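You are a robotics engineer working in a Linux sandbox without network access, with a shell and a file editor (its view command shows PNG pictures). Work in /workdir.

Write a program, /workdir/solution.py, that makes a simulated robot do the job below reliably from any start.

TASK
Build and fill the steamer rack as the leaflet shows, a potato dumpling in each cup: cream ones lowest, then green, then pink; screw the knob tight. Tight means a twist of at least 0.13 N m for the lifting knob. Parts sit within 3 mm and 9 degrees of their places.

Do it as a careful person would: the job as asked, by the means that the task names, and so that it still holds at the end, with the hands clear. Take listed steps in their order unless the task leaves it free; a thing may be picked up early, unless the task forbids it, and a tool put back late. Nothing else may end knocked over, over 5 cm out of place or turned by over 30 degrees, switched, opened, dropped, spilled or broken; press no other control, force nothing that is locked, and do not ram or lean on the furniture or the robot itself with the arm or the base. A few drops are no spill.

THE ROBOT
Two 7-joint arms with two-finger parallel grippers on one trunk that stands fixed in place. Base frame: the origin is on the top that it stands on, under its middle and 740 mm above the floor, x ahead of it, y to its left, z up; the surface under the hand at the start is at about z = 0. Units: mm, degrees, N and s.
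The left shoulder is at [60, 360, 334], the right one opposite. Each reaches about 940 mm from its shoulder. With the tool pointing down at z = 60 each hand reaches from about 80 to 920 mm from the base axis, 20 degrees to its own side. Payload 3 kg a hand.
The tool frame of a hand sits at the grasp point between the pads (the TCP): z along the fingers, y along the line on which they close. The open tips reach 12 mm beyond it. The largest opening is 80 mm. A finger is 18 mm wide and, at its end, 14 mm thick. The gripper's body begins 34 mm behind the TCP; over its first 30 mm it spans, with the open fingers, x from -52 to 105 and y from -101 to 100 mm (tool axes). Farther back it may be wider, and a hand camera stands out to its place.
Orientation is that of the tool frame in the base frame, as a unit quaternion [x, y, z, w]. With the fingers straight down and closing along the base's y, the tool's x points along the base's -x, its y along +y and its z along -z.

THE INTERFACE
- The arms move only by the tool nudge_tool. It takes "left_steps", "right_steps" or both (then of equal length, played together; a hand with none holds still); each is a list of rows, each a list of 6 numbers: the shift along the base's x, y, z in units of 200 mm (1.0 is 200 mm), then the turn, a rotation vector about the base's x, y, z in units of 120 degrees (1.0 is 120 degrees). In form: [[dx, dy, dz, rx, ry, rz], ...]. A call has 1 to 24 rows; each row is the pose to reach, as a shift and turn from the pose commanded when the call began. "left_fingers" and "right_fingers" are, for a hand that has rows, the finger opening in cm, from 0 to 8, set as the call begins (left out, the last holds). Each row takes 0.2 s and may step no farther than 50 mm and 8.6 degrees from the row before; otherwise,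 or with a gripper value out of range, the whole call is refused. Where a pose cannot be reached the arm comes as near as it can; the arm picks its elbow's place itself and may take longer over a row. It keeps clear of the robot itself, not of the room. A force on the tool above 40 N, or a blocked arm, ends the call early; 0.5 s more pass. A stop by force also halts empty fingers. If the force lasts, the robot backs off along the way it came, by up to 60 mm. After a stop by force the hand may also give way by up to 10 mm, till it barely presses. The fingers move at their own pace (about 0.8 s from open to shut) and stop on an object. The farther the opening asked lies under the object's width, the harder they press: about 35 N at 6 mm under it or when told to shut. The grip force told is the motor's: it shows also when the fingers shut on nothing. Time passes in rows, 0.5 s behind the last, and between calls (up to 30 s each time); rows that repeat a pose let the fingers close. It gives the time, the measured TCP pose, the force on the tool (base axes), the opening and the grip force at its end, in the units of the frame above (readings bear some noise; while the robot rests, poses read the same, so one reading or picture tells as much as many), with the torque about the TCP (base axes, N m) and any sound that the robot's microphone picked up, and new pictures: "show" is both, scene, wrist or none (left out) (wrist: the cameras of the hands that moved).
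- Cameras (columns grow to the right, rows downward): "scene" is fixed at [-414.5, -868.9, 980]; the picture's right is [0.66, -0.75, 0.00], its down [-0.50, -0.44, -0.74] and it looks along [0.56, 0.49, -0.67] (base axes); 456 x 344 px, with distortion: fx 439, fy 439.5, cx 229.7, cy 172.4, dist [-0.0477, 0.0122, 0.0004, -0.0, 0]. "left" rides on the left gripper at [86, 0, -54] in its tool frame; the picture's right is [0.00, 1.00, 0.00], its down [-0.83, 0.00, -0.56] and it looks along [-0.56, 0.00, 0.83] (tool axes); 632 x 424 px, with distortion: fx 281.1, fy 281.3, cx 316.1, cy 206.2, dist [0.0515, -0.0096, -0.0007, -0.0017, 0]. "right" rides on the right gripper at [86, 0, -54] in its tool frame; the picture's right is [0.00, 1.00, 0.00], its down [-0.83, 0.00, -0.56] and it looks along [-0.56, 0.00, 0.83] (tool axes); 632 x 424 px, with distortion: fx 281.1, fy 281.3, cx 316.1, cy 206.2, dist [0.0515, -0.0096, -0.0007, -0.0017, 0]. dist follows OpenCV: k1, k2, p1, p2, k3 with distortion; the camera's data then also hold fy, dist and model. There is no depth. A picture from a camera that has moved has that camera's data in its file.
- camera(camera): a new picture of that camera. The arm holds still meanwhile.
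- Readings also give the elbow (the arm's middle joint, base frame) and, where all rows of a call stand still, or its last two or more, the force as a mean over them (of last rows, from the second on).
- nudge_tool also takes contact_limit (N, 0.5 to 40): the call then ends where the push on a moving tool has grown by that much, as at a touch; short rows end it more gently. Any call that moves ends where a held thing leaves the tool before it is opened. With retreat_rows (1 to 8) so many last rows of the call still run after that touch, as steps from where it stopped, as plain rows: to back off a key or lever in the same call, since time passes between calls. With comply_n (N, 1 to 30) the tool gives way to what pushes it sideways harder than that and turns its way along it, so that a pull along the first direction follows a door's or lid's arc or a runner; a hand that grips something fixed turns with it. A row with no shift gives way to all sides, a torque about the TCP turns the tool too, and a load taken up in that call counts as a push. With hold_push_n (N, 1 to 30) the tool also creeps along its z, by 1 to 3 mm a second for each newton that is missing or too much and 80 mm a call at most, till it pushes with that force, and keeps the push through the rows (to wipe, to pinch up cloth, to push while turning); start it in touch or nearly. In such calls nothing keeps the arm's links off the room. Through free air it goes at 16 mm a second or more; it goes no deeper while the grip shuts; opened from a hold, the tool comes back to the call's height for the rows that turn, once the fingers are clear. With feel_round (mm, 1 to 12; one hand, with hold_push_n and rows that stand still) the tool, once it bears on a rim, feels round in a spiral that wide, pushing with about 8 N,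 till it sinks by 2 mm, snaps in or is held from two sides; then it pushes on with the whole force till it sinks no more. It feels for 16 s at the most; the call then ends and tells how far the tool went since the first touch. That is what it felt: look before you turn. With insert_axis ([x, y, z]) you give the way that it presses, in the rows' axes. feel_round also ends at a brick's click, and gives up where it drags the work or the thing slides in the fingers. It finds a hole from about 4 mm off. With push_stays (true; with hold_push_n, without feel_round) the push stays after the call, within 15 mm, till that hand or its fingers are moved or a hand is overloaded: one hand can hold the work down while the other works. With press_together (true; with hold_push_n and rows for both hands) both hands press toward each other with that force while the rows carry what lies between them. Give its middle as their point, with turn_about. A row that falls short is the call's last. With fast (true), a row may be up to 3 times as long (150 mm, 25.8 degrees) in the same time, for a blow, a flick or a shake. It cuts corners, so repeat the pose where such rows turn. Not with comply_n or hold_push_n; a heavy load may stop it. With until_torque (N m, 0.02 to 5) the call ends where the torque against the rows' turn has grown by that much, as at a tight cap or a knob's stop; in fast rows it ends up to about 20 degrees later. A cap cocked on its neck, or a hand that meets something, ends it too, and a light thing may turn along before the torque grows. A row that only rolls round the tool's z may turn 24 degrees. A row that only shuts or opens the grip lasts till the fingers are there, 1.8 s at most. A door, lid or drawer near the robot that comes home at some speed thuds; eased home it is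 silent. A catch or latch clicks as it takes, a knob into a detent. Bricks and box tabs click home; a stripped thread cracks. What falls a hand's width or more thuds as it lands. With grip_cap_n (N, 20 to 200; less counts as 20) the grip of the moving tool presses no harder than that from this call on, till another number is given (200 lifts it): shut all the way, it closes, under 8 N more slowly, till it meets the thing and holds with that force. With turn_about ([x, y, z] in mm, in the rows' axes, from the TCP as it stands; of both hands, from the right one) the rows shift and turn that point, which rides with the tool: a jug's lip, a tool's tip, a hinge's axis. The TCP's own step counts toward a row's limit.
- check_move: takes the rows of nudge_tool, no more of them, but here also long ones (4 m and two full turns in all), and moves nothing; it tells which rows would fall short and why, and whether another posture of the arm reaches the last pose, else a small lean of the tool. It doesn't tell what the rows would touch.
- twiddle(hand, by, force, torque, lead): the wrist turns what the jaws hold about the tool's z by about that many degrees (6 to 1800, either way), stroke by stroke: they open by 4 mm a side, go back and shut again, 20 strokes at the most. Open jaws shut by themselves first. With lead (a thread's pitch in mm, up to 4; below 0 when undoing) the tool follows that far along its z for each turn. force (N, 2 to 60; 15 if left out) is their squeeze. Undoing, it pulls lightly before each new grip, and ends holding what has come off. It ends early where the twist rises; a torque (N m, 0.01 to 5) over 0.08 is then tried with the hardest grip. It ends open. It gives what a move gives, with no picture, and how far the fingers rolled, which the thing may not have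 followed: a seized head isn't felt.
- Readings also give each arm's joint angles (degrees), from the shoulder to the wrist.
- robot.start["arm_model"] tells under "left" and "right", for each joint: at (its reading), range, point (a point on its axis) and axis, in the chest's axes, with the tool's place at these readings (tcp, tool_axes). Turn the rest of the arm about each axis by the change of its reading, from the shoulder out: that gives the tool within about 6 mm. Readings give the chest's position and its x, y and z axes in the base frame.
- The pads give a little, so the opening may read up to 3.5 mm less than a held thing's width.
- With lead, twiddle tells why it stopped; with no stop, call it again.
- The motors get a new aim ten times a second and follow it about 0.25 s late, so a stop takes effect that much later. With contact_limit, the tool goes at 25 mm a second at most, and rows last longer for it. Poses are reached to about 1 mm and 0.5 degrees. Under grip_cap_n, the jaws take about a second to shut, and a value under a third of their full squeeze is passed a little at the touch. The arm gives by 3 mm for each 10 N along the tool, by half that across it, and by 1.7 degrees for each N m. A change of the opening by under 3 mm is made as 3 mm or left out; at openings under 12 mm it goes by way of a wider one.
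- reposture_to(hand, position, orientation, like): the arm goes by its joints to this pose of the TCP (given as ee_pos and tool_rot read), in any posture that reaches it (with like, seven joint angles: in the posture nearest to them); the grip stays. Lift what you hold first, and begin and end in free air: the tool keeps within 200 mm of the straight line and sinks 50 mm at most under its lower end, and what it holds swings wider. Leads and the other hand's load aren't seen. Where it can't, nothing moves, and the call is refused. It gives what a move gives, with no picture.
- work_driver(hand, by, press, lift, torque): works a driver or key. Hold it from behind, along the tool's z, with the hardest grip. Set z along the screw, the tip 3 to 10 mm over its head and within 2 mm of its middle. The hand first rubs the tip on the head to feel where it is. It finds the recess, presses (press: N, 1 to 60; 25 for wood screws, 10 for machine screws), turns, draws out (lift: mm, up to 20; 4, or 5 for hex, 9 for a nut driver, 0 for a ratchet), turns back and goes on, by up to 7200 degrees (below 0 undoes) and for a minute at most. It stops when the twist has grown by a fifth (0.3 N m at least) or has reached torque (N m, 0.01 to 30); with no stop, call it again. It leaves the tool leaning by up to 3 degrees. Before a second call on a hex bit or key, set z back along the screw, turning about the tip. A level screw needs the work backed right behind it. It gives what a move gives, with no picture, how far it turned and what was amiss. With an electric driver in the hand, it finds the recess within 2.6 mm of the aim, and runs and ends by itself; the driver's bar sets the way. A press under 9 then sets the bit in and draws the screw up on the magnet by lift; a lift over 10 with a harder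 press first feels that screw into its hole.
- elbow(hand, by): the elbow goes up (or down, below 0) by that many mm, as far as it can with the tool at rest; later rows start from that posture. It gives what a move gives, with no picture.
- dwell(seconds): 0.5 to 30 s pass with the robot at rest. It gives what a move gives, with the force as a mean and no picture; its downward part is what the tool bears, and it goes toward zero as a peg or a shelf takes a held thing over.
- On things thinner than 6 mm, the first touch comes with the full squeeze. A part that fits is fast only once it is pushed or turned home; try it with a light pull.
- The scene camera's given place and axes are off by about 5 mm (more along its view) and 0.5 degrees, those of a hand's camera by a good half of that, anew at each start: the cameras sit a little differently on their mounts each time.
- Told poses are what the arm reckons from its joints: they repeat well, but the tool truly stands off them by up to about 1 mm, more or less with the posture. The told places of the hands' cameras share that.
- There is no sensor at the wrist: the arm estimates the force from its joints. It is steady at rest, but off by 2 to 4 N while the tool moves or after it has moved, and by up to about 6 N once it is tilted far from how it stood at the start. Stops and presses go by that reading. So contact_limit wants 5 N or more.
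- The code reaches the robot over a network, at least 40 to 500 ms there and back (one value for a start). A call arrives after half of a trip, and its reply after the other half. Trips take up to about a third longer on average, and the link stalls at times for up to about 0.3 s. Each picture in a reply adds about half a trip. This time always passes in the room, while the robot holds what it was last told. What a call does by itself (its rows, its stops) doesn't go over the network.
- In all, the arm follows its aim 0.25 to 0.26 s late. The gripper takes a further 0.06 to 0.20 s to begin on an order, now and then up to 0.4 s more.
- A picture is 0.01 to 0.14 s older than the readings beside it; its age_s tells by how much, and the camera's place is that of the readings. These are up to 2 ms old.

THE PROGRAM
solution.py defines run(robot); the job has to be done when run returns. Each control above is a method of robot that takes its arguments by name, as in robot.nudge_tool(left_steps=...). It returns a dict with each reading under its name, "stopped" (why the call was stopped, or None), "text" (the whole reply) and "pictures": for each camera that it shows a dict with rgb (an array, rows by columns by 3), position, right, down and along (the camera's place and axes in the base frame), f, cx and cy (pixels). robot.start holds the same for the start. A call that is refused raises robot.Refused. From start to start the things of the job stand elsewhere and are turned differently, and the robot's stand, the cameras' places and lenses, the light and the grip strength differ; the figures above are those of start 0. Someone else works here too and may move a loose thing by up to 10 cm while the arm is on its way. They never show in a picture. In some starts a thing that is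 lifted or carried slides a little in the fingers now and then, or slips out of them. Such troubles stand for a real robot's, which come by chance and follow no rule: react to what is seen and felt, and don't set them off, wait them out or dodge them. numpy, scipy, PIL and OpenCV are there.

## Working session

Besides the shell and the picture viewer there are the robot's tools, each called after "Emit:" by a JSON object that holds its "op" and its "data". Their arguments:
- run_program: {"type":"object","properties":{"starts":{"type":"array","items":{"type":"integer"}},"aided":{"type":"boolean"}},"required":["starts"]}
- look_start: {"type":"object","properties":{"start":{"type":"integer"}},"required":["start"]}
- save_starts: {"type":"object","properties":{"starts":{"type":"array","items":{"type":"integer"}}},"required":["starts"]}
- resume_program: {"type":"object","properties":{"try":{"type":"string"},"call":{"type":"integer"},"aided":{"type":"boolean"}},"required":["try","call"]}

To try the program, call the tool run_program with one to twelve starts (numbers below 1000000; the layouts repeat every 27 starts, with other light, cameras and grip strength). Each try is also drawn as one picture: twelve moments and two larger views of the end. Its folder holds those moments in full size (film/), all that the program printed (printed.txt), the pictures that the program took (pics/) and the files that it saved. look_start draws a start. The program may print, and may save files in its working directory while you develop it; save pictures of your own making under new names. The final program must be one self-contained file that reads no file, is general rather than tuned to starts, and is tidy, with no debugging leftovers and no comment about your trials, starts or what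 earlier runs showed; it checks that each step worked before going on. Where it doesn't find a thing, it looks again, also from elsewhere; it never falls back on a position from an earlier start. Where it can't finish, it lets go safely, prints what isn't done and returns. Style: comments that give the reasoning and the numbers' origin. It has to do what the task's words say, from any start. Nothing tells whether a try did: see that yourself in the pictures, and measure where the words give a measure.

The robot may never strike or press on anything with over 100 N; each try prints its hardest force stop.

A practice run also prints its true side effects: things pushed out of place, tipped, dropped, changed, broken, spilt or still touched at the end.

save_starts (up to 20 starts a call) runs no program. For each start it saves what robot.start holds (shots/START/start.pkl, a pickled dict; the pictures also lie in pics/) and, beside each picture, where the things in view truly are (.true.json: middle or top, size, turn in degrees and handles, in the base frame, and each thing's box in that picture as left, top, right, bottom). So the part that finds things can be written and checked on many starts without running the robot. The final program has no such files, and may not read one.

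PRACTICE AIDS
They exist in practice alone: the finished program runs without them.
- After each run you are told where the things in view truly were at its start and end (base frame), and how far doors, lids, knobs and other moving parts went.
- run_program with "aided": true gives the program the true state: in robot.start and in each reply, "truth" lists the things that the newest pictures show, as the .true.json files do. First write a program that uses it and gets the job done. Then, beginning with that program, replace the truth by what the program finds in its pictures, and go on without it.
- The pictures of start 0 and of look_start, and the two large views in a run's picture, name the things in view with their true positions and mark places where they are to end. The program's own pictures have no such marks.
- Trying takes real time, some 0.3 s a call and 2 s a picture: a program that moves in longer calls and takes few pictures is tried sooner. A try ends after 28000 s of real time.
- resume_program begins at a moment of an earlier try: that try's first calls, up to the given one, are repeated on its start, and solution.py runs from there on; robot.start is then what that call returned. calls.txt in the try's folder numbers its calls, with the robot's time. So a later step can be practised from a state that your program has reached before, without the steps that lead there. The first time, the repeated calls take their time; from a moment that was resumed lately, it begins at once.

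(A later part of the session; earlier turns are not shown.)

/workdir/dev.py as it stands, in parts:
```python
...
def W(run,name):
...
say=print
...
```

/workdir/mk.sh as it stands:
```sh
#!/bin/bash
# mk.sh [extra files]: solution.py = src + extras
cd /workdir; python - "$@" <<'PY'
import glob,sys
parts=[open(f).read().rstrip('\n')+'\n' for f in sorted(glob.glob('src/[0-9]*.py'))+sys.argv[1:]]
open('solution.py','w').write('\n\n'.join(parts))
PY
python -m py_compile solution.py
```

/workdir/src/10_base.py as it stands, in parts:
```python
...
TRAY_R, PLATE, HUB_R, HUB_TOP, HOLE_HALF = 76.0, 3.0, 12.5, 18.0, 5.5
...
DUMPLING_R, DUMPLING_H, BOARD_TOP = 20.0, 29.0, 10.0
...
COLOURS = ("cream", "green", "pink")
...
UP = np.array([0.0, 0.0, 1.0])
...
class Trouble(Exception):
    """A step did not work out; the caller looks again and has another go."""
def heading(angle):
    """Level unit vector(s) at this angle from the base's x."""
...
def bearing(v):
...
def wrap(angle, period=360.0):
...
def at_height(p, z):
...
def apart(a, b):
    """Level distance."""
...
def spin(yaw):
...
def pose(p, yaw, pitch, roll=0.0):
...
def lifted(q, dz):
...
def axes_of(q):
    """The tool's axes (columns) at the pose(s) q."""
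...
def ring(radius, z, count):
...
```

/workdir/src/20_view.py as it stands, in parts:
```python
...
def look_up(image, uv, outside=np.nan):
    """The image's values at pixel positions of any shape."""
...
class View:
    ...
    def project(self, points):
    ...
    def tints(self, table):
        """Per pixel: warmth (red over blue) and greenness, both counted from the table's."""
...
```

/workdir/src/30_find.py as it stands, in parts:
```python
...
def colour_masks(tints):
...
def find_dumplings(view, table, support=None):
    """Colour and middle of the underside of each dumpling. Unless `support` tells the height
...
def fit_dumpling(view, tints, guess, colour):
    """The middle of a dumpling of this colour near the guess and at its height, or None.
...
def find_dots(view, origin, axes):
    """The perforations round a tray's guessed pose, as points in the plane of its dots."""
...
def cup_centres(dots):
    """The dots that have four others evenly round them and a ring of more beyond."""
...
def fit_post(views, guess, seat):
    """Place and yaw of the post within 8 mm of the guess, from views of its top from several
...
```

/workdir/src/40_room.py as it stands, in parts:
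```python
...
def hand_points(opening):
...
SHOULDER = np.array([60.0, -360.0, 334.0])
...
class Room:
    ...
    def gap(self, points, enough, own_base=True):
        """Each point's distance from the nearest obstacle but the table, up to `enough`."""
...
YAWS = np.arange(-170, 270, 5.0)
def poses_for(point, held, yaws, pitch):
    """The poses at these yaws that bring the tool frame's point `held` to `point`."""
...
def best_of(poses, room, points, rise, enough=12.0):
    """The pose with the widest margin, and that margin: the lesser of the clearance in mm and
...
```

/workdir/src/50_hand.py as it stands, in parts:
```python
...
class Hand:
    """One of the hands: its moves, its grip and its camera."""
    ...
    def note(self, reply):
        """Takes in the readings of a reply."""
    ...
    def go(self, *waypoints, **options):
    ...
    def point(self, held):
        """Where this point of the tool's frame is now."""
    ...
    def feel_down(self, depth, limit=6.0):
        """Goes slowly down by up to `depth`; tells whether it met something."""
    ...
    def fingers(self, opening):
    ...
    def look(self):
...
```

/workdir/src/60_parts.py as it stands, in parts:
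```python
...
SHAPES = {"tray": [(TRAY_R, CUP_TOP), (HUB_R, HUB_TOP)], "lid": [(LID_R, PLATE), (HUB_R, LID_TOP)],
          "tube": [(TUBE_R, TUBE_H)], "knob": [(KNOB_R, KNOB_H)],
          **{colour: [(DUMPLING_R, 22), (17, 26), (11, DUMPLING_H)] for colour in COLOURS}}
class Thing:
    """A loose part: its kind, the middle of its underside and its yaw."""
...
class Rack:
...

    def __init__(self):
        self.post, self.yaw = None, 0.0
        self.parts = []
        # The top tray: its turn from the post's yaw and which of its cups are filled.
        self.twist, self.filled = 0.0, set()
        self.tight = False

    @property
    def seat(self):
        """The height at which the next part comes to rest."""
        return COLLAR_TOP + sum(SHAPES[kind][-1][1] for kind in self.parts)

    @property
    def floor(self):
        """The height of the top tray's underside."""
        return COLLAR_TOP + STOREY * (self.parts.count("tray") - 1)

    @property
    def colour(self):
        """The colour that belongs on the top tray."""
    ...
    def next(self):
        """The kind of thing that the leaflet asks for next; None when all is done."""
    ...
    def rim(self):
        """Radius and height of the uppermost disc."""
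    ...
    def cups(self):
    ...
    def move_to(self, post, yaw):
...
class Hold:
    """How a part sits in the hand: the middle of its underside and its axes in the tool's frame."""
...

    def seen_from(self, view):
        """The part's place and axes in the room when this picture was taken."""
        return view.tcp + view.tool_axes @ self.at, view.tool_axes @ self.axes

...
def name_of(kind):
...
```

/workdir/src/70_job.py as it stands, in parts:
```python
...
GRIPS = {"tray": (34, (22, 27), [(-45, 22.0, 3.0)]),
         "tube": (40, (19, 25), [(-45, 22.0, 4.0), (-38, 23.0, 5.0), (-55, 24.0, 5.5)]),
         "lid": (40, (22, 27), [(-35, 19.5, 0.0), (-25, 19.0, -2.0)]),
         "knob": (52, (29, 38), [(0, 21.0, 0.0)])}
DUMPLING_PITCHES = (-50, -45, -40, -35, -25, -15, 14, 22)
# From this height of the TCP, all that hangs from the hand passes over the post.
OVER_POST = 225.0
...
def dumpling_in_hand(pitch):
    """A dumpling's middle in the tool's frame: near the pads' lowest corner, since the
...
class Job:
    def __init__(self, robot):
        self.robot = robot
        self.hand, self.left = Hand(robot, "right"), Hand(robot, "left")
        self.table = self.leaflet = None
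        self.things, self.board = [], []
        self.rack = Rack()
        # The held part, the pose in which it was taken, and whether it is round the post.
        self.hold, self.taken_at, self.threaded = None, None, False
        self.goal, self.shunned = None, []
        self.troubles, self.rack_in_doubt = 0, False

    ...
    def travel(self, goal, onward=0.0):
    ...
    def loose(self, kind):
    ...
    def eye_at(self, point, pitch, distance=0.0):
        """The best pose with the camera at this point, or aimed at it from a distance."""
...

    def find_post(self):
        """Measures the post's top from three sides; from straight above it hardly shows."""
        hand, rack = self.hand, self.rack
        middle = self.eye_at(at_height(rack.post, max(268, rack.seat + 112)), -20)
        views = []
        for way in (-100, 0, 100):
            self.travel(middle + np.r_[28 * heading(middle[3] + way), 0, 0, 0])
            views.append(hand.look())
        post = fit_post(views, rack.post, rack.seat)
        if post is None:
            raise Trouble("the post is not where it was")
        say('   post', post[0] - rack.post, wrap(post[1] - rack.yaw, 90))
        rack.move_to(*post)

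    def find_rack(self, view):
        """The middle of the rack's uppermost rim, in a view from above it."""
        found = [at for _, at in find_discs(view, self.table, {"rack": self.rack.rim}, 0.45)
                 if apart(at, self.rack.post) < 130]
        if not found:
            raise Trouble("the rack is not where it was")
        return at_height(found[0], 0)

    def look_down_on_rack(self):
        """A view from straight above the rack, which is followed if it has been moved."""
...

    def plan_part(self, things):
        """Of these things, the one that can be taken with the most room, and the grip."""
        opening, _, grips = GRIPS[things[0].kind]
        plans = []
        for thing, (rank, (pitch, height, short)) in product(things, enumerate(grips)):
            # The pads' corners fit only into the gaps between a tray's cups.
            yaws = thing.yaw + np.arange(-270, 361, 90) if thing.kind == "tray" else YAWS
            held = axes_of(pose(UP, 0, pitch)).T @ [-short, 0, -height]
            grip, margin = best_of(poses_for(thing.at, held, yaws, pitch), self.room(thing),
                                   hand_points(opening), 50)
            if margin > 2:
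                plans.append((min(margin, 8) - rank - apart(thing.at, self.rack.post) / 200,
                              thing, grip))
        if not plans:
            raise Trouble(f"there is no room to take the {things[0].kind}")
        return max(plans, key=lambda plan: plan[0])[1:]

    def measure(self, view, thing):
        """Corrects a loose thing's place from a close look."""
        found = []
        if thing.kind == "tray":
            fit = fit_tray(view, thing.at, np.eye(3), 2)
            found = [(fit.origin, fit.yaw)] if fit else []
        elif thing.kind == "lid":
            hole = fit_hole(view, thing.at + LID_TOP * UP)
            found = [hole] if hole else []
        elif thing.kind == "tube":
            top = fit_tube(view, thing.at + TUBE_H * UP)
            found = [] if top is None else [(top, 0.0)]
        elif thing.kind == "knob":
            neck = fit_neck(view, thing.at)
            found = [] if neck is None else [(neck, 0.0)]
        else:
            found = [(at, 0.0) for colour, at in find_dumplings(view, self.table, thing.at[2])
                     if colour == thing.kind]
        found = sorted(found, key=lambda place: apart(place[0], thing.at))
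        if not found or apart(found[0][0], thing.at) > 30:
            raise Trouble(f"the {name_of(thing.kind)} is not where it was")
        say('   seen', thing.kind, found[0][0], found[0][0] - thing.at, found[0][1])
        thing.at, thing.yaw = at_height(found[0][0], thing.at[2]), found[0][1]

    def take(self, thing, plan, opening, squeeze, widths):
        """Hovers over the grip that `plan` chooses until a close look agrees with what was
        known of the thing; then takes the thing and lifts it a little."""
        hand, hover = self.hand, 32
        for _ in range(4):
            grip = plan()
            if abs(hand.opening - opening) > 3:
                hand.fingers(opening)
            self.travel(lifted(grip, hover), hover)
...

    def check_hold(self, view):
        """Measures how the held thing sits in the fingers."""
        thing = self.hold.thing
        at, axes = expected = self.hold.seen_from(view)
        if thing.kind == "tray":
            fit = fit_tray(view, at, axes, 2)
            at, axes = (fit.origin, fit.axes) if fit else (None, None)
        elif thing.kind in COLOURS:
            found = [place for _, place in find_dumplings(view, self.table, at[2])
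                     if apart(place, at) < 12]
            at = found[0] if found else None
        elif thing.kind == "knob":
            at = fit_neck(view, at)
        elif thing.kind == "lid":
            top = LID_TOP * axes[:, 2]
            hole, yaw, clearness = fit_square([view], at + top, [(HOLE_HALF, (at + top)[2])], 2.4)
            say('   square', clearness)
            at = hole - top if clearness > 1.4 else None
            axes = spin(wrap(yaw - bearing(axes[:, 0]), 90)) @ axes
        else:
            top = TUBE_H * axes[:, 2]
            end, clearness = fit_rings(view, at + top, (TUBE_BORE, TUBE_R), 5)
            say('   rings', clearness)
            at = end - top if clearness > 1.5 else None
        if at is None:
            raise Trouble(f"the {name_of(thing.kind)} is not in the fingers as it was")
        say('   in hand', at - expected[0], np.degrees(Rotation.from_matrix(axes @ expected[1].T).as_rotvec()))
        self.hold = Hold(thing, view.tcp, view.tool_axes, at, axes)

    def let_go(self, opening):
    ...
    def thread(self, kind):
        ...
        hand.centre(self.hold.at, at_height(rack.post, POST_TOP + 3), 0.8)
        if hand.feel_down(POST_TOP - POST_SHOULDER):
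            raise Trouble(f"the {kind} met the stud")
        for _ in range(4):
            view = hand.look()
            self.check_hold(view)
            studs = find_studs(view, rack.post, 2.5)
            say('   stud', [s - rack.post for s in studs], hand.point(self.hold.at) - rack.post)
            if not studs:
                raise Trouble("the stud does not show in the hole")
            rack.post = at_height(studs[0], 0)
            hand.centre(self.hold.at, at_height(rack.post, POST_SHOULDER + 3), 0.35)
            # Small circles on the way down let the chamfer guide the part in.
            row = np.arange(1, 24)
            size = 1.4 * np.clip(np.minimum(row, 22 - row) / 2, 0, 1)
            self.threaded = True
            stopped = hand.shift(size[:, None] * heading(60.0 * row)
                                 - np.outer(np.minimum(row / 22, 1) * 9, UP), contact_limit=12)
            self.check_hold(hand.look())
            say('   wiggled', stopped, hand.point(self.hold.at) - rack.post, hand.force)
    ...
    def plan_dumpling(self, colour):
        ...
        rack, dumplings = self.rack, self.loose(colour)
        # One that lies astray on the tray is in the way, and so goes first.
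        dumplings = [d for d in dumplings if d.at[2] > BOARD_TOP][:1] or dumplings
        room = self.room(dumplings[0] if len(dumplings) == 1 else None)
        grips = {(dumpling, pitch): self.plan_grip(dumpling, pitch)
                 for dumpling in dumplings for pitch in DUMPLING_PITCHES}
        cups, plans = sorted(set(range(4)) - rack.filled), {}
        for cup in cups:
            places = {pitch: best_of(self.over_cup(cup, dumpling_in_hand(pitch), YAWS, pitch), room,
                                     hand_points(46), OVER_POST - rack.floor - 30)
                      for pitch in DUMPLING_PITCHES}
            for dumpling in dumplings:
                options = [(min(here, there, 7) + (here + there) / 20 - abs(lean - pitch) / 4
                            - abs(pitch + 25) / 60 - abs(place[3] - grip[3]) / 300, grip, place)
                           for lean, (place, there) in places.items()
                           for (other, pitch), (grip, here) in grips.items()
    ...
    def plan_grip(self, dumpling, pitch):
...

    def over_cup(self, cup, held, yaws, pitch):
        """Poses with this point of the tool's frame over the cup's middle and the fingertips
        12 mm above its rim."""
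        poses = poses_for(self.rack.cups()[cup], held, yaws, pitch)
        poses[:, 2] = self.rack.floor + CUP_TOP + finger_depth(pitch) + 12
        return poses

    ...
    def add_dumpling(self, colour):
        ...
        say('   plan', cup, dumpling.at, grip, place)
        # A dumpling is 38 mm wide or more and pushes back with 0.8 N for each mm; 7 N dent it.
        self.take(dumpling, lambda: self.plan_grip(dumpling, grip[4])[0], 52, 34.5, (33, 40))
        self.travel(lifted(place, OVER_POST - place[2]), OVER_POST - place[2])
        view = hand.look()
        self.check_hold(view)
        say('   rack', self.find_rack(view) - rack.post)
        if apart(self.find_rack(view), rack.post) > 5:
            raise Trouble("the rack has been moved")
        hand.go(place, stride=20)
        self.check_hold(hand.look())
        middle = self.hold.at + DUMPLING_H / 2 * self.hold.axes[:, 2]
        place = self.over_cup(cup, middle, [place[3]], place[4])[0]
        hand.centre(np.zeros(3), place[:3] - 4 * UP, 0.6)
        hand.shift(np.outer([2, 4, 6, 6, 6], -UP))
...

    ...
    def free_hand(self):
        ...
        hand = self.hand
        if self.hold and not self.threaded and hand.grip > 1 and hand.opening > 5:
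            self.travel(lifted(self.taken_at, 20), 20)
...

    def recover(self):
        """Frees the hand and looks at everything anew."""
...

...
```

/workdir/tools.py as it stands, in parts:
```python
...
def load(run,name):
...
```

```bash
cd /workdir; python - <<'E'
s=open('src/70_job.py').read()
def rep(a,b,n=1):
    global s
    assert s.count(a)>=1,a
    s=s.replace(a,b)
rep('''DUMPLING_PITCHES = (-50, -45, -40, -35, -25, -15, 14, 22)
''','''# Grips that are no good at the post, but serve to bring a part out of a tight corner.
SPARE_GRIPS = {"tray": [(0, 17.0, 0.0), (-25, 20.0, 0.0), (15, 19.0, 0.0)],
               "tube": [(0, 20.0, 0.0), (-22, 21.0, 0.0), (20, 21.0, 0.0)],
               "lid": [(0, 16.5, 0.0), (15, 18.5, 0.0)], "knob": [(12, 22.0, 0.0)]}
DUMPLING_PITCHES = (-50, -45, -40, -35, -25, -15, 14, 22)
# A dumpling is 38 to 40 mm wide and pushes back with 0.8 N for each mm; 7 N dent it.
DUMPLING_GRIP = 36.6
''')
rep('''Hand(robot, "right"), Hand(robot, "left")''','''Hand(robot, "right", self.check_load), Hand(robot, "left")''')
i=s.index('    def find_post(self):'); j=s.index('    def find_rack(self, view):')
s=s[:i]+'''    def find_post(self):
        """Measures the post's top from three sides; from straight above it hardly shows."""
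        hand, rack = self.hand, self.rack
        for _ in range(2):
            middle = self.eye_at(at_height(rack.post, max(272, rack.seat + 116)), -25)
            views = []
            for way in (-100, 0, 100):
                self.travel(middle + np.r_[27 * heading(middle[3] + way), 0, 0, 0])
                views.append(hand.look())
            post = fit_post(views, rack.post, rack.seat)
            if post and apart(post[0], rack.post) < 4:
                say('   post', post[0] - rack.post, wrap(post[1] - rack.yaw, 90))
                return rack.move_to(*post)
            say('   POST?', post)
            rack.post = self.find_rack(self.look_down_on_rack())
        raise Trouble("the post was not found")

'''+s[j:]
i=s.index('    def plan_part(self, things):'); j=s.index('    def measure(self, view, thing):')
s=s[:i]+'''    def plan_part(self, thing, grips):
        """The best of these grips on a part, and its margin."""
        plans = []
        for rank, (pitch, height, short) in enumerate(grips):
            # The pads' corners fit only into the gaps between a tray's cups.
            yaws = thing.yaw + np.arange(-270, 361, 90) if thing.kind == "tray" else YAWS
            held = axes_of(pose(UP, 0, pitch)).T @ [-short, 0, -height]
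            grip, margin = best_of(poses_for(thing.at, held, yaws, pitch), self.room(thing),
                                   hand_points(GRIPS[thing.kind][0]), 50)
            plans.append((margin > 2, min(margin, 8) - rank, grip, margin))
        return max(plans, key=lambda plan: plan[:2])[2:]

'''+s[j:]
i=s.index('    def take(self, thing'); j=s.index('    def check_hold(self, view):')
s=s[:i]+'''    def take(self, thing, plan):
        """Hovers over the grip that `plan` chooses until a close look agrees with what was
        known of the thing; then takes the thing and lifts it a little."""
        hand, hover, name = self.hand, 32, name_of(thing.kind)
        opening = 52 if thing.kind in COLOURS else GRIPS[thing.kind][0]
        for _ in range(4):
            grip, margin = plan()
            if margin < 1:
                raise Trouble(f"there is no room to take the {name}")
            if abs(hand.opening - opening) > 3:
                hand.fingers(opening)
            self.travel(lifted(grip, hover), hover)
            at, yaw, known = thing.at, thing.yaw, len(self.things)
            self.measure(hand.look(), thing)
            turn = wrap(thing.yaw - yaw, 90) if thing.kind == "tray" else 0.0
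            if apart(thing.at, at) < 5 and abs(turn) < 4 and len(self.things) == known:
                break
        else:
            raise Trouble(f"the {name} does not keep still")
        grip = pose(thing.at + spin(turn) @ (grip[:3] - at), grip[3] + turn, grip[4])
        hand.go(lifted(grip, 12), stride=8)
        hand.centre(np.zeros(3), grip[:3] + 12 * UP, 0.7)
        if hand.feel_down(hand.pose[2] - grip[2], 8) and hand.pose[2] > grip[2] + 3:
            raise Trouble(f"the fingers met something beside the {name}")
        if not self.pinch(thing.kind):
            raise Trouble(f"the fingers missed the {name}")
        say('   grip', grip, hand.pose[:3] - grip[:3], hand.opening, hand.grip, margin)
        self.things.remove(thing)
        self.hold = Hold(thing, hand.pose[:3], axes_of(hand.pose), thing.at, spin(thing.yaw))
        self.taken_at = hand.pose
        hand.go(lifted(hand.pose, 35), stride=10)
        self.check_hold(hand.look())

    def pinch(self, kind):
        """Shuts the fingers; tells whether they have stopped where they should."""
        hand = self.hand
        if kind not in COLOURS:
            hand.fingers(0)
            return GRIPS[kind][1][0] < hand.opening < GRIPS[kind][1][1]
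        for _ in range(3):
            # On a soft thing the fingers overshoot and may settle too wide to hold it.
            hand.fingers(DUMPLING_GRIP)
            hand.note(self.robot.dwell(seconds=1.2))
            if hand.opening < DUMPLING_GRIP + 0.9:
                return True
            say('   loose', hand.opening, hand.grip)
            hand.fingers(52)
        return False

    def take_part(self, kind):
        """Takes the part of this kind that the growing rack would be most in the way of."""
        things = sorted(self.loose(kind), key=lambda thing: apart(thing.at, self.rack.post))
        grips = GRIPS[kind][2]
        thing = next((thing for thing in things if self.plan_part(thing, grips)[1] > 2), None)
        if thing is None:
            thing = max(things, key=lambda thing: self.plan_part(thing, SPARE_GRIPS[kind])[1])
            self.take(thing, lambda: self.plan_part(thing, SPARE_GRIPS[kind]))
            self.set_aside()
        self.take(thing, lambda: self.plan_part(thing, grips))

    def set_aside(self):
        """Sets the held thing down where the hand has room all round it."""
        hold, room = self.hold, self.room()
        if hold.thing.kind in COLOURS and self.board:
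            spots = np.array([[x, y, BOARD_TOP] for x, y, *_ in self.board])
        else:
            spots = np.array([at_height(SHOULDER, 0) + out * heading(way)
                              for out in range(380, 600, 30) for way in range(-20, 80, 5)])
        radius = SHAPES[hold.thing.kind][0][0]
        gaps = room.gap(spots + UP, radius + 120) - radius
        for k in np.argsort(abs(np.linalg.norm(spots - SHOULDER, axis=1) - 560) / 5 - gaps)[:12]:
            place, margin = best_of(hold.poses(spots[k], np.arange(0, 360, 15.0)), room,
                                    hand_points(self.hand.opening + 14), 50)
            if gaps[k] > 8 and margin > 2:
                say('   aside', spots[k], gaps[k], place, margin)
                return self.put_down(place)
        raise Trouble(f"there is no room to set the {name_of(hold.thing.kind)} down")

    def put_down(self, place):
        hand, hold = self.hand, self.hold
        self.travel(lifted(place, 20), 20)
        hand.feel_down(19.5)
        hold.thing.at = at_height(hand.point(hold.at), (place[:3] + axes_of(place) @ hold.at)[2])
        hold.thing.yaw = bearing((axes_of(hand.pose) @ hold.axes)[:, 0])
        self.things.append(hold.thing)
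        self.let_go(hand.opening + 12)

    def still_holds(self):
        """A dumpling is too soft to be felt; its colour has to show between the pads."""
        kind = self.hold.thing.kind
        if kind not in COLOURS:
            return self.hand.opening > 15
        view = self.hand.look()
        core = view.project(self.hand.point(self.hold.middle) + ring(10, 0, 12))
        return colour_masks(look_up(view.tints(self.table), core))[kind].mean() > 0.6

    def check_load(self):
        if self.hold and not self.still_holds():
            raise Trouble(f"the {name_of(self.hold.thing.kind)} has slipped out of the fingers")

'''+s[j:]
rep('''            found = [place for _, place in find_dumplings(view, self.table, at[2])
                     if apart(place, at) < 12]
            at = found[0] if found else None
''','''            rise = DUMPLING_H / 2 * axes[:, 2]
            middle = fit_dumpling(view, view.tints(self.table), at + rise, thing.kind)
            at = None if middle is None else middle - rise
''')
rep('''            found = [(at, 0.0) for colour, at in find_dumplings(view, self.table, thing.at[2])
                     if colour == thing.kind]
''','''            seen = find_dumplings(view, self.table, thing.at[2])
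            found = [(at, 0.0) for colour, at in seen if colour == thing.kind]
            # A neighbour that has been moved may be in the fingers' way.
            self.things += [Thing(colour, at) for colour, at in seen if 30 < apart(at, thing.at) < 75
                            and all(apart(at, other.at) > 14 for other in self.things)
                            and apart(at, self.rack.post) > TRAY_R]
''')
rep('''            if not studs:
                raise Trouble("the stud does not show in the hole")
            rack.post = at_height(studs[0], 0)
''','''            if studs:
                rack.post = at_height(min(studs, key=lambda stud: apart(stud, rack.post)), 0)
            elif not self.troubles:
                raise Trouble("the stud does not show in the hole")
''')
rep('''    def over_cup(self, cup, held, yaws, pitch):
        """Poses with this point of the tool's frame over the cup's middle and the fingertips
        12 mm above its rim."""
        poses = poses_for(self.rack.cups()[cup], held, yaws, pitch)
''','''    def find_cup(self, view, cup):
        """The cup's middle as seen from here; a turn of the hand shifts it by a mm or two."""
        rack = self.rack
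        for centre in cup_centres(find_dots(view, at_height(rack.post, rack.floor), np.eye(3))):
            if apart(centre, rack.cups()[cup]) < 5:
                say('   dots', centre - rack.cups()[cup])
                return centre
        say('   NO DOTS')
        if apart(self.find_rack(view), rack.post) > 5:
            raise Trouble("the rack has been moved")
        return rack.cups()[cup]

    def over_cup(self, middle, held, yaws, pitch):
        """Poses with this point of the tool's frame over a cup's middle and the fingertips
        12 mm above its rim."""
        poses = poses_for(middle, held, yaws, pitch)
''')
rep('''            places = {pitch: best_of(self.over_cup(cup, dumpling_in_hand(pitch), YAWS, pitch), room,
                                     hand_points(46), OVER_POST - rack.floor - 30)
''','''            places = {pitch: best_of(self.over_cup(rack.cups()[cup], dumpling_in_hand(pitch), YAWS, pitch),
                                     room, hand_points(46), OVER_POST - rack.floor - 30)
''')
rep('''        # A dumpling is 38 mm wide or more and pushes back with 0.8 N for each mm; 7 N dent it.
        self.take(dumpling, lambda: self.plan_grip(dumpling, grip[4])[0], 52, 34.5, (33, 40))
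''','''        self.take(dumpling, lambda: self.plan_grip(dumpling, grip[4]))
''')
rep('''        say('   rack', self.find_rack(view) - rack.post)
        if apart(self.find_rack(view), rack.post) > 5:
            raise Trouble("the rack has been moved")
        hand.go(place, stride=20)
        self.check_hold(hand.look())
        middle = self.hold.at + DUMPLING_H / 2 * self.hold.axes[:, 2]
        place = self.over_cup(cup, middle, [place[3]], place[4])[0]
''','''        middle = self.find_cup(view, cup)
        hand.go(place, stride=20)
        self.check_hold(hand.look())
        place = self.over_cup(middle, self.hold.middle, [place[3]], place[4])[0]
''')
i=s.index('        if self.hold and not self.threaded and hand.grip > 1'); j=s.index('    def recover(self):')
s=s[:i]+'''        if self.hold and not self.threaded and self.still_holds():
            self.put_down(self.taken_at)
        elif self.hold or hand.grip > 1:
            self.let_go(max(hand.opening + 12, 34))

'''+s[j:]
open('src/70_job.py','w').write(s)
s=open('src/60_parts.py').read()
rep('''    def seen_from(self, view):''','''    @property
    def middle(self):
        return self.at + self.axes[:, 2] * SHAPES[self.thing.kind][-1][1] / 2

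    def seen_from(self, view):''')
open('src/60_parts.py','w').write(s)
E
cat > t10.py <<'E'
from dev import *
for run in ('022_start29','028_start30','028_start38','028_start53'):
    sts=[pickle.load(open(f,'rb')) for f in sorted(glob.glob('runs/%s/state*.pkl'%run))]; post=sts[3]['rack']['post']; out=[]
    for f in sorted(glob.glob('runs/%s/[0-9][0-9][0-9].pkl' % run)):
        v=W(run,os.path.basename(f)[:-4])
        if 33<v.pic['width']<38 and apart(v.tcp,post)<60 and 222<v.tcp[2]<228:
            t=v.tints(sts[3]['table'])[325,312]; fl=24 if abs(t[1])<0.22 else 70 if t[1]>0 else 116
            C=cup_centres(find_dots(v,at_height(post,fl),np.eye(3)))
            out.append((fl,len(C),min([apart(c,v.tcp) for c in C],default=99).__round__()))
    print(run,out)
E
python t10.py
```

```text
022_start29 [(24, 3, 1), (24, 2, 1), (24, 2, 3), (24, 1, 0), (70, 4, 1), (70, 3, 1), (70, 2, 2), (70, 0, 99), (116, 4, 0), (116, 3, 2), (116, 1, 67), (116, 0, 99)]
028_start30 [(24, 3, 1), (24, 3, 2), (24, 1, 1), (24, 2, 1), (24, 1, 3), (70, 4, 0), (70, 3, 1), (70, 2, 2), (70, 1, 2)]
028_start38 [(24, 3, 2), (24, 3, 2), (24, 1, 1)]
028_start53 [(24, 3, 2), (24, 2, 1), (24, 2, 1), (24, 1, 2), (70, 4, 1), (70, 3, 1), (70, 1, 67), (70, 1, 2), (116, 4, 1), (116, 2, 68), (116, 1, 68), (116, 0, 99)]
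```

```bash
cd /workdir; sed -i "/say('   alone', alone)/d" src/30_find.py; ./mk.sh dbg.py; python -m pyflakes solution.py 2>/dev/null | head
```

```text
(no output)
```

Emit:
{"op": "run_program", "data": {"starts": [57,64,65,68,73,80,54,55,58,59,60,62], "aided": true}}

```text
start 57: the program ran to its end; ended at 143 s after 102 calls; force stops 0; side effects: none; picture: runs/032_start57/film.png
truly, at the start (base frame, mm): steamer foot middle [379.0, -217.0, 94.0], turned -109.0 degrees; plain dumpling middle [255.0, -604.0, 25.0], turned -72.0 degrees; plain dumpling middle [392.0, -561.0, 25.0], turned -72.0 degrees; plain dumpling middle [324.0, -583.0, 25.0], turned -72.0 degrees; plain dumpling middle [214.0, -475.0, 25.0], turned -72.0 degrees; steamer tray middle [269.0, -16.0, 9.0], turned -88.0 degrees; spacer tube middle [175.0, -142.0, 14.0], turned -94.0 degrees; spinach dumpling middle [372.0, -496.0, 25.0], turned -72.0 degrees; spinach dumpling middle [330.0, -366.0, 25.0], turned -72.0 degrees; spinach dumpling middle [235.0, -540.0, 25.0], turned -72.0 degrees; spinach dumpling middle [303.0, -518.0, 25.0], turned -72.0 degrees; steamer tray middle [463.0, -27.0, 9.0], turned -95.0 degrees; spacer tube middle [245.0, -140.0, 14.0], turned -121.0 degrees; beet dumpling middle [282.0, -453.0, 25.0], turned -72.0 degrees; beet dumpling middle [351.0, -431.0, 25.0], turned -72.0 degrees; beet dumpling middle [193.0, -410.0, 25.0], turned -72.0 degrees
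truly, at the end (base frame, mm): steamer foot middle [378.0, -204.0, 94.0], turned -64.0 degrees; plain dumpling middle [392.0, -561.0, 25.0], turned -72.0 degrees; plain dumpling middle [324.0, -583.0, 25.0], turned -72.0 degrees; plain dumpling middle [214.0, -475.0, 25.0], turned -72.0 degrees; steamer tray middle [269.0, -16.0, 9.0], turned -88.0 degrees; spacer tube middle [175.0, -142.0, 14.0], turned -94.0 degrees; spinach dumpling middle [372.0, -496.0, 25.0], turned -72.0 degrees; spinach dumpling middle [330.0, -366.0, 25.0], turned -72.0 degrees; spinach dumpling middle [303.0, -518.0, 25.0], turned -72.0 degrees; steamer tray middle [378.0, -204.0, 33.0], turned -154.0 degrees; spacer tube middle [245.0, -140.0, 14.0], turned -121.0 degrees; beet dumpling middle [282.0, -453.0, 25.0], turned -72.0 degrees; beet dumpling middle [351.0, -431.0, 25.0], turned -72.0 degrees; beet dumpling middle [193.0, -410.0, 25.0], turned -72.0 degrees; beet dumpling middle [262.0, -388.0, 25.0], turned -72.0 degrees; steamer tray middle [243.0, 205.0, 9.0], turned -88.0 degrees
   post [-0.2 -0.3  0. ] -18.05
# 0 tray call 28 pic 9 t 41.8 cpu 9
   stand [ 380.37 -217.11    0.  ] [ 379.07 -204.38    0.  ] 44.05 35.19
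   post [0.2 0.1 0. ] 0.07
   post [0.1 0.2 0. ] 0.04
   seen tray [463.99 -27.68   0.37] [ 1.21 -0.07  0.37] -5.29
   seen tray [463.9  -27.63   0.43] [-0.09  0.05  0.43] -5.31
   grip [464.18 -24.64  22.    84.69 -45.     0.  ] [ 0.22  0.54 -0.4 ] 24.1 44.3 11.0
   in hand [ 0.57  0.73 -0.77] [-0.08 -0.01  0.12]
   lowest [ 381.7  -202.59   97.38   26.28  -45.32   -0.06] 51
   in hand [-0.98 -0.55 -3.42] [ 0.32 -1.07  3.59]
   in hand [ 0.01 -0.01 -0.04] [-0.01  0.07  0.01]
   stud [array([ -0.01,  -0.16, 189.  ])] [ -0.81   0.09 177.75]
   in hand [-0.09 -0.02  0.06] [-0.1   0.25  0.06]
   wiggled None [ -0.28  -0.27 167.71] [-2.4  0.2 -1.3]
   lowered None [-0.18  0.23 75.51] [-4.4  0.7 -0.8]
Looking again: the tray is not on its seat
# 1 tray call 85 pic 23 t 122.7 cpu 13
Looking again: the rack is not where it was
# 2 tray call 88 pic 24 t 125.1 cpu 13
Looking again: the rack is not where it was
# 3 tray call 91 pic 25 t 127.9 cpu 13
Looking again: the rack is not where it was
# 4 tray call 94 pic 26 t 131.1 cpu 14
Looking again: the rack is not where it was
# 5 tray call 97 pic 27 t 135.0 cpu 14
Looking again: the rack is not where it was
# 6 tray call 100 pic 28 t 139.4 cpu 14
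Not done: the leaflet's steps from the tray on.

start 64: the program ran to its end; ended at 1220 s after 886 calls; force stops 0; side effects: none; picture: runs/032_start64/film.png
truly, at the start (base frame, mm): steamer foot middle [396.0, -215.0, 94.0], turned -102.0 degrees; plain dumpling middle [270.0, -609.0, 25.0], turned -72.0 degrees; plain dumpling middle [406.0, -564.0, 25.0], turned -72.0 degrees; plain dumpling middle [338.0, -587.0, 25.0], turned -72.0 degrees; plain dumpling middle [227.0, -480.0, 25.0], turned -72.0 degrees; steamer tray middle [261.0, -19.0, 9.0], turned -95.0 degrees; spacer tube middle [181.0, -221.0, 14.0], turned -92.0 degrees; spinach dumpling middle [385.0, -499.0, 25.0], turned -72.0 degrees; spinach dumpling middle [342.0, -370.0, 25.0], turned -72.0 degrees; spinach dumpling middle [248.0, -545.0, 25.0], turned -72.0 degrees; spinach dumpling middle [317.0, -522.0, 25.0], turned -72.0 degrees; steamer tray middle [474.0, -21.0, 9.0], turned -106.0 degrees; spacer tube middle [238.0, -151.0, 14.0], turned -76.0 degrees; beet dumpling middle [295.0, -458.0, 25.0], turned -72.0 degrees; beet dumpling middle [364.0, -435.0, 25.0], turned -72.0 degrees; beet dumpling middle [205.0, -416.0, 25.0], turned -72.0 degrees
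truly, at the end (base frame, mm): steamer foot middle [388.0, -199.0, 94.0], turned -64.0 degrees; plain dumpling middle [341.0, -182.0, 42.0], turned 63.0 degrees; plain dumpling middle [370.0, -244.0, 42.0], turned -106.0 degrees; steamer tray middle [388.0, -199.0, 33.0], turned -64.0 degrees; spinach dumpling middle [342.0, -182.0, 88.0], turned -7.0 degrees; spinach dumpling middle [371.0, -245.0, 88.0], turned -112.0 degrees; steamer tray middle [388.0, -199.0, 125.0], turned 116.0 degrees; beet dumpling middle [432.0, -216.0, 134.0], turned -36.0 degrees; beet dumpling middle [343.0, -181.0, 133.0], turned 34.0 degrees; beet dumpling middle [371.0, -244.0, 134.0], turned -127.0 degrees; steamer tray middle [388.0, -199.0, 79.0], turned -64.0 degrees; drip cover middle [388.0, -199.0, 169.0], turned -65.0 degrees; lifting knob middle [523.0, -382.0, 14.0], turned -88.0 degrees; steamer leaflet middle [706.0, -188.0, 133.0], turned -88.0 degrees
2.68 -384.57    0.  ] [2.3  1.24 0.  ] 0.0
   grip [ 522.68 -384.57   22.     35.     12.      0.  ] [ 0.62 -0.13 -0.1 ] 35.1 37.8 11.0
   in hand [-0.93 -0.52  0.  ] [0. 0. 0.]
   aside [245.95  38.78   0.  ] 120.0 [247.54  38.75  21.9   20.01  12.28  -0.02] 11.0
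Looking again: there is no clear way
# 28 knob call 706 pic 177 t 970.5 cpu 93
   post [-0.5 -0.1  0. ] -0.24
# 29 knob call 734 pic 185 t 1008.9 cpu 97
   seen knob [ 521.53 -384.3     0.  ] [0.86 1.27 0.  ] 0.0
   grip [ 521.53 -384.3    22.     35.     12.      0.  ] [-0.23 -0.2  -0.1 ] 35.1 38.4 11.0
   in hand [-1.24 -0.18  0.  ] [0. 0. 0.]
   aside [245.95  38.78   0.  ] 120.0 [246.65  38.05  21.9  -10.27  11.98   0.22] 9.38
Looking again: there is no clear way
# 30 knob call 743 pic 187 t 1021.8 cpu 100
   post [0.1 0.2 0. ] -0.42
# 31 knob call 771 pic 195 t 1059.7 cpu 105
   seen knob [ 521.91 -384.45    0.  ] [3.08 1.47 0.  ] 0.0
   grip [ 521.91 -384.45   22.     35.     12.      0.  ] [-0.41 -0.35  0.  ] 35.1 37.9 11.0
   in hand [-1.4  -0.34  0.  ] [0. 0. 0.]
   aside [245.95  38.78   0.  ] 120.0 [245.7   39.73  22.   140.03  12.24  -0.13] 4.69
Looking again: there is no clear way
# 32 knob call 781 pic 197 t 1073.8 cpu 108
   post [ 0.  -0.1  0. ] -1.08
   gap [9.34 9.21 9.09 9.04 2.79 9.77 9.53 9.51 9.5  9.55] -0.11
# 33 knob call 809 pic 205 t 1114.5 cpu 112
Looking again: no loose knob is in sight
# 34 knob call 809 pic 205 t 1114.5 cpu 112
   post [-0.1  0.1  0. ] 1.2
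   gap [ 9.85 10.18 10.2   9.98  9.58 10.47 10.52 10.16 10.04  9.95] -0.09
# 35 knob call 833 pic 213 t 1141.2 cpu 117
   seen knob [ 521.56 -384.41    0.  ] [1.49 1.01 0.  ] 0.0
   grip [ 521.56 -384.41   22.     35.     12.      0.  ] [-0.26  0.21 -0.4 ] 35.1 38.5 11.0
   in hand [-1.21  0.28  0.  ] [0. 0. 0.]
   aside [245.95  38.78   0.  ] 120.0 [245.33  39.5   21.6  169.76  11.66  -0.04] 7.31
Looking again: there is no clear way
# 36 knob call 842 pic 215 t 1154.1 cpu 120
   post [-0.1 -0.2  0. ] 0.61
   gap [ 9.86  4.45  4.42 10.15  9.95  9.69 11.08  9.68] -0.11
# 37 knob call 870 pic 223 t 1193.3 cpu 125
   seen knob [ 521.53 -383.52    0.  ] [3.52 1.43 0.  ] 0.0
   grip [ 521.53 -383.52   22.     35.     12.      0.  ] [ 0.27 -0.28  0.3 ] 35.1 38.1 11.0
   in hand [-0.48 -0.11  0.  ] [0. 0. 0.]
   aside [245.95  38.78   0.  ] 120.0 [246.63  38.41  22.3   20.13  12.13  -0.11] 2.21
Looking again: there is no clear way
# 38 knob call 880 pic 225 t 1207.2 cpu 127
Not done: the leaflet's steps from the knob on.

start 65: the program ran to its end; ended at 567 s after 407 calls; force stops 0; side effects: none; picture: runs/032_start65/film.png
truly, at the start (base frame, mm): steamer foot middle [333.0, -199.0, 94.0], turned -94.0 degrees; plain dumpling middle [241.0, -617.0, 25.0], turned -89.0 degrees; plain dumpling middle [385.0, -615.0, 25.0], turned -89.0 degrees; plain dumpling middle [313.0, -616.0, 25.0], turned -89.0 degrees; plain dumpling middle [239.0, -481.0, 25.0], turned -89.0 degrees; steamer tray middle [257.0, -21.0, 9.0], turned -87.0 degrees; spacer tube middle [188.0, -156.0, 14.0], turned -94.0 degrees; spinach dumpling middle [384.0, -547.0, 25.0], turned -89.0 degrees; spinach dumpling middle [383.0, -411.0, 25.0], turned -89.0 degrees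; spinach dumpling middle [240.0, -549.0, 25.0], turned -89.0 degrees; spinach dumpling middle [312.0, -548.0, 25.0], turned -89.0 degrees; steamer tray middle [454.0, -18.0, 9.0], turned -94.0 degrees; spacer tube middle [228.0, -169.0, 14.0], turned -97.0 degrees; beet dumpling middle [311.0, -480.0, 25.0], turned -89.0 degrees; beet dumpling middle [383.0, -479.0, 25.0], turned -89.0 degrees; beet dumpling middle [239.0, -413.0, 25.0], turned -89.0 degrees
truly, at the end (base frame, mm): steamer foot middle [361.0, -191.0, 94.0], turned -61.0 degrees; plain dumpling middle [351.0, -238.0, 42.0], turned -114.0 degrees; plain dumpling middle [314.0, -183.0, 42.0], turned 76.0 degrees; steamer tray middle [360.0, -191.0, 79.0], turned -61.0 degrees; spinach dumpling middle [384.0, -547.0, 25.0], turned -89.0 degrees; spinach dumpling middle [383.0, -411.0, 25.0], turned -89.0 degrees; spinach dumpling middle [240.0, -549.0, 25.0], turned -89.0 degrees; spinach dumpling middle [312.0, -548.0, 25.0], turned -89.0 degrees; steamer tray middle [361.0, -191.0, 33.0], turned -148.0 degrees; spacer tube middle [228.0, -169.0, 14.0], turned -97.0 degrees; beet dumpling middle [311.0, -480.0, 25.0], turned -89.0 degrees; beet dumpling middle [383.0, -479.0, 25.0], turned -89.0 degrees; beet dumpling middle [239.0, -413.0, 25.0], turned -89.0 degrees; beet dumpling middle [311.0, -412.0, 25.0], turned -89.0 degrees; steamer tray middle [201.0, 190.0, 9.0], turned -49.0 degrees; spacer tube middle [223.0, -308.0, 14.0], turned -124.0 degrees
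cream 10.44
# 5 cream call 185 pic 44 t 282.9 cpu 27
   margins [7.14]
   plan 1 [ 238.12 -481.56   10.  ] [ 238.59 -481.96   33.22  -40.    -35.      0.  ] [ 314.23 -181.55   64.49  125.    -35.      0.  ]
   seen cream [ 239.68 -481.25   10.  ] [1.56 0.31 0.  ] 0.0
  ! 193 nudge_tool 299.5 {'stopped': 'stopped in row 3 (right hand): the held thing left the tool; the commanded pose is now the measured one'}
   grip [ 240.15 -481.65   33.22  -40.    -35.      0.  ] [ 0.75 -1.15  0.08] 36.5 1.9 8.23
   in hand [-0.67 -1.19  0.  ] [0. 0. 0.]
   in hand [-0.17 -0.11  0.  ] [0. 0. 0.]
   dots [-0.37  0.4   3.3 ]
   in hand [-0.24 -0.29  0.  ] [0. 0. 0.]
   cup cream 1.57
   cup cream 2.03
   cup cream 0.17
Looking again: there is no clear way
# 6 tray call 226 pic 49 t 325.0 cpu 30
   post [-0.2  0.7  0. ] -0.03
   cup cream 1.48
   cup cream 2.44
   cup cream 3.29
   cup cream 3.33
# 7 tray call 250 pic 57 t 359.1 cpu 36
   post [-0.1  0.1  0. ] 0.47
   seen tray [256.79 -21.81   0.16] [-0.16 -0.47  0.16] 2.45
   grip [259.79 -21.69  22.     2.45 -45.     0.  ] [ 0.11 -1.01 -0.2 ] 24.1 37.3 4.3
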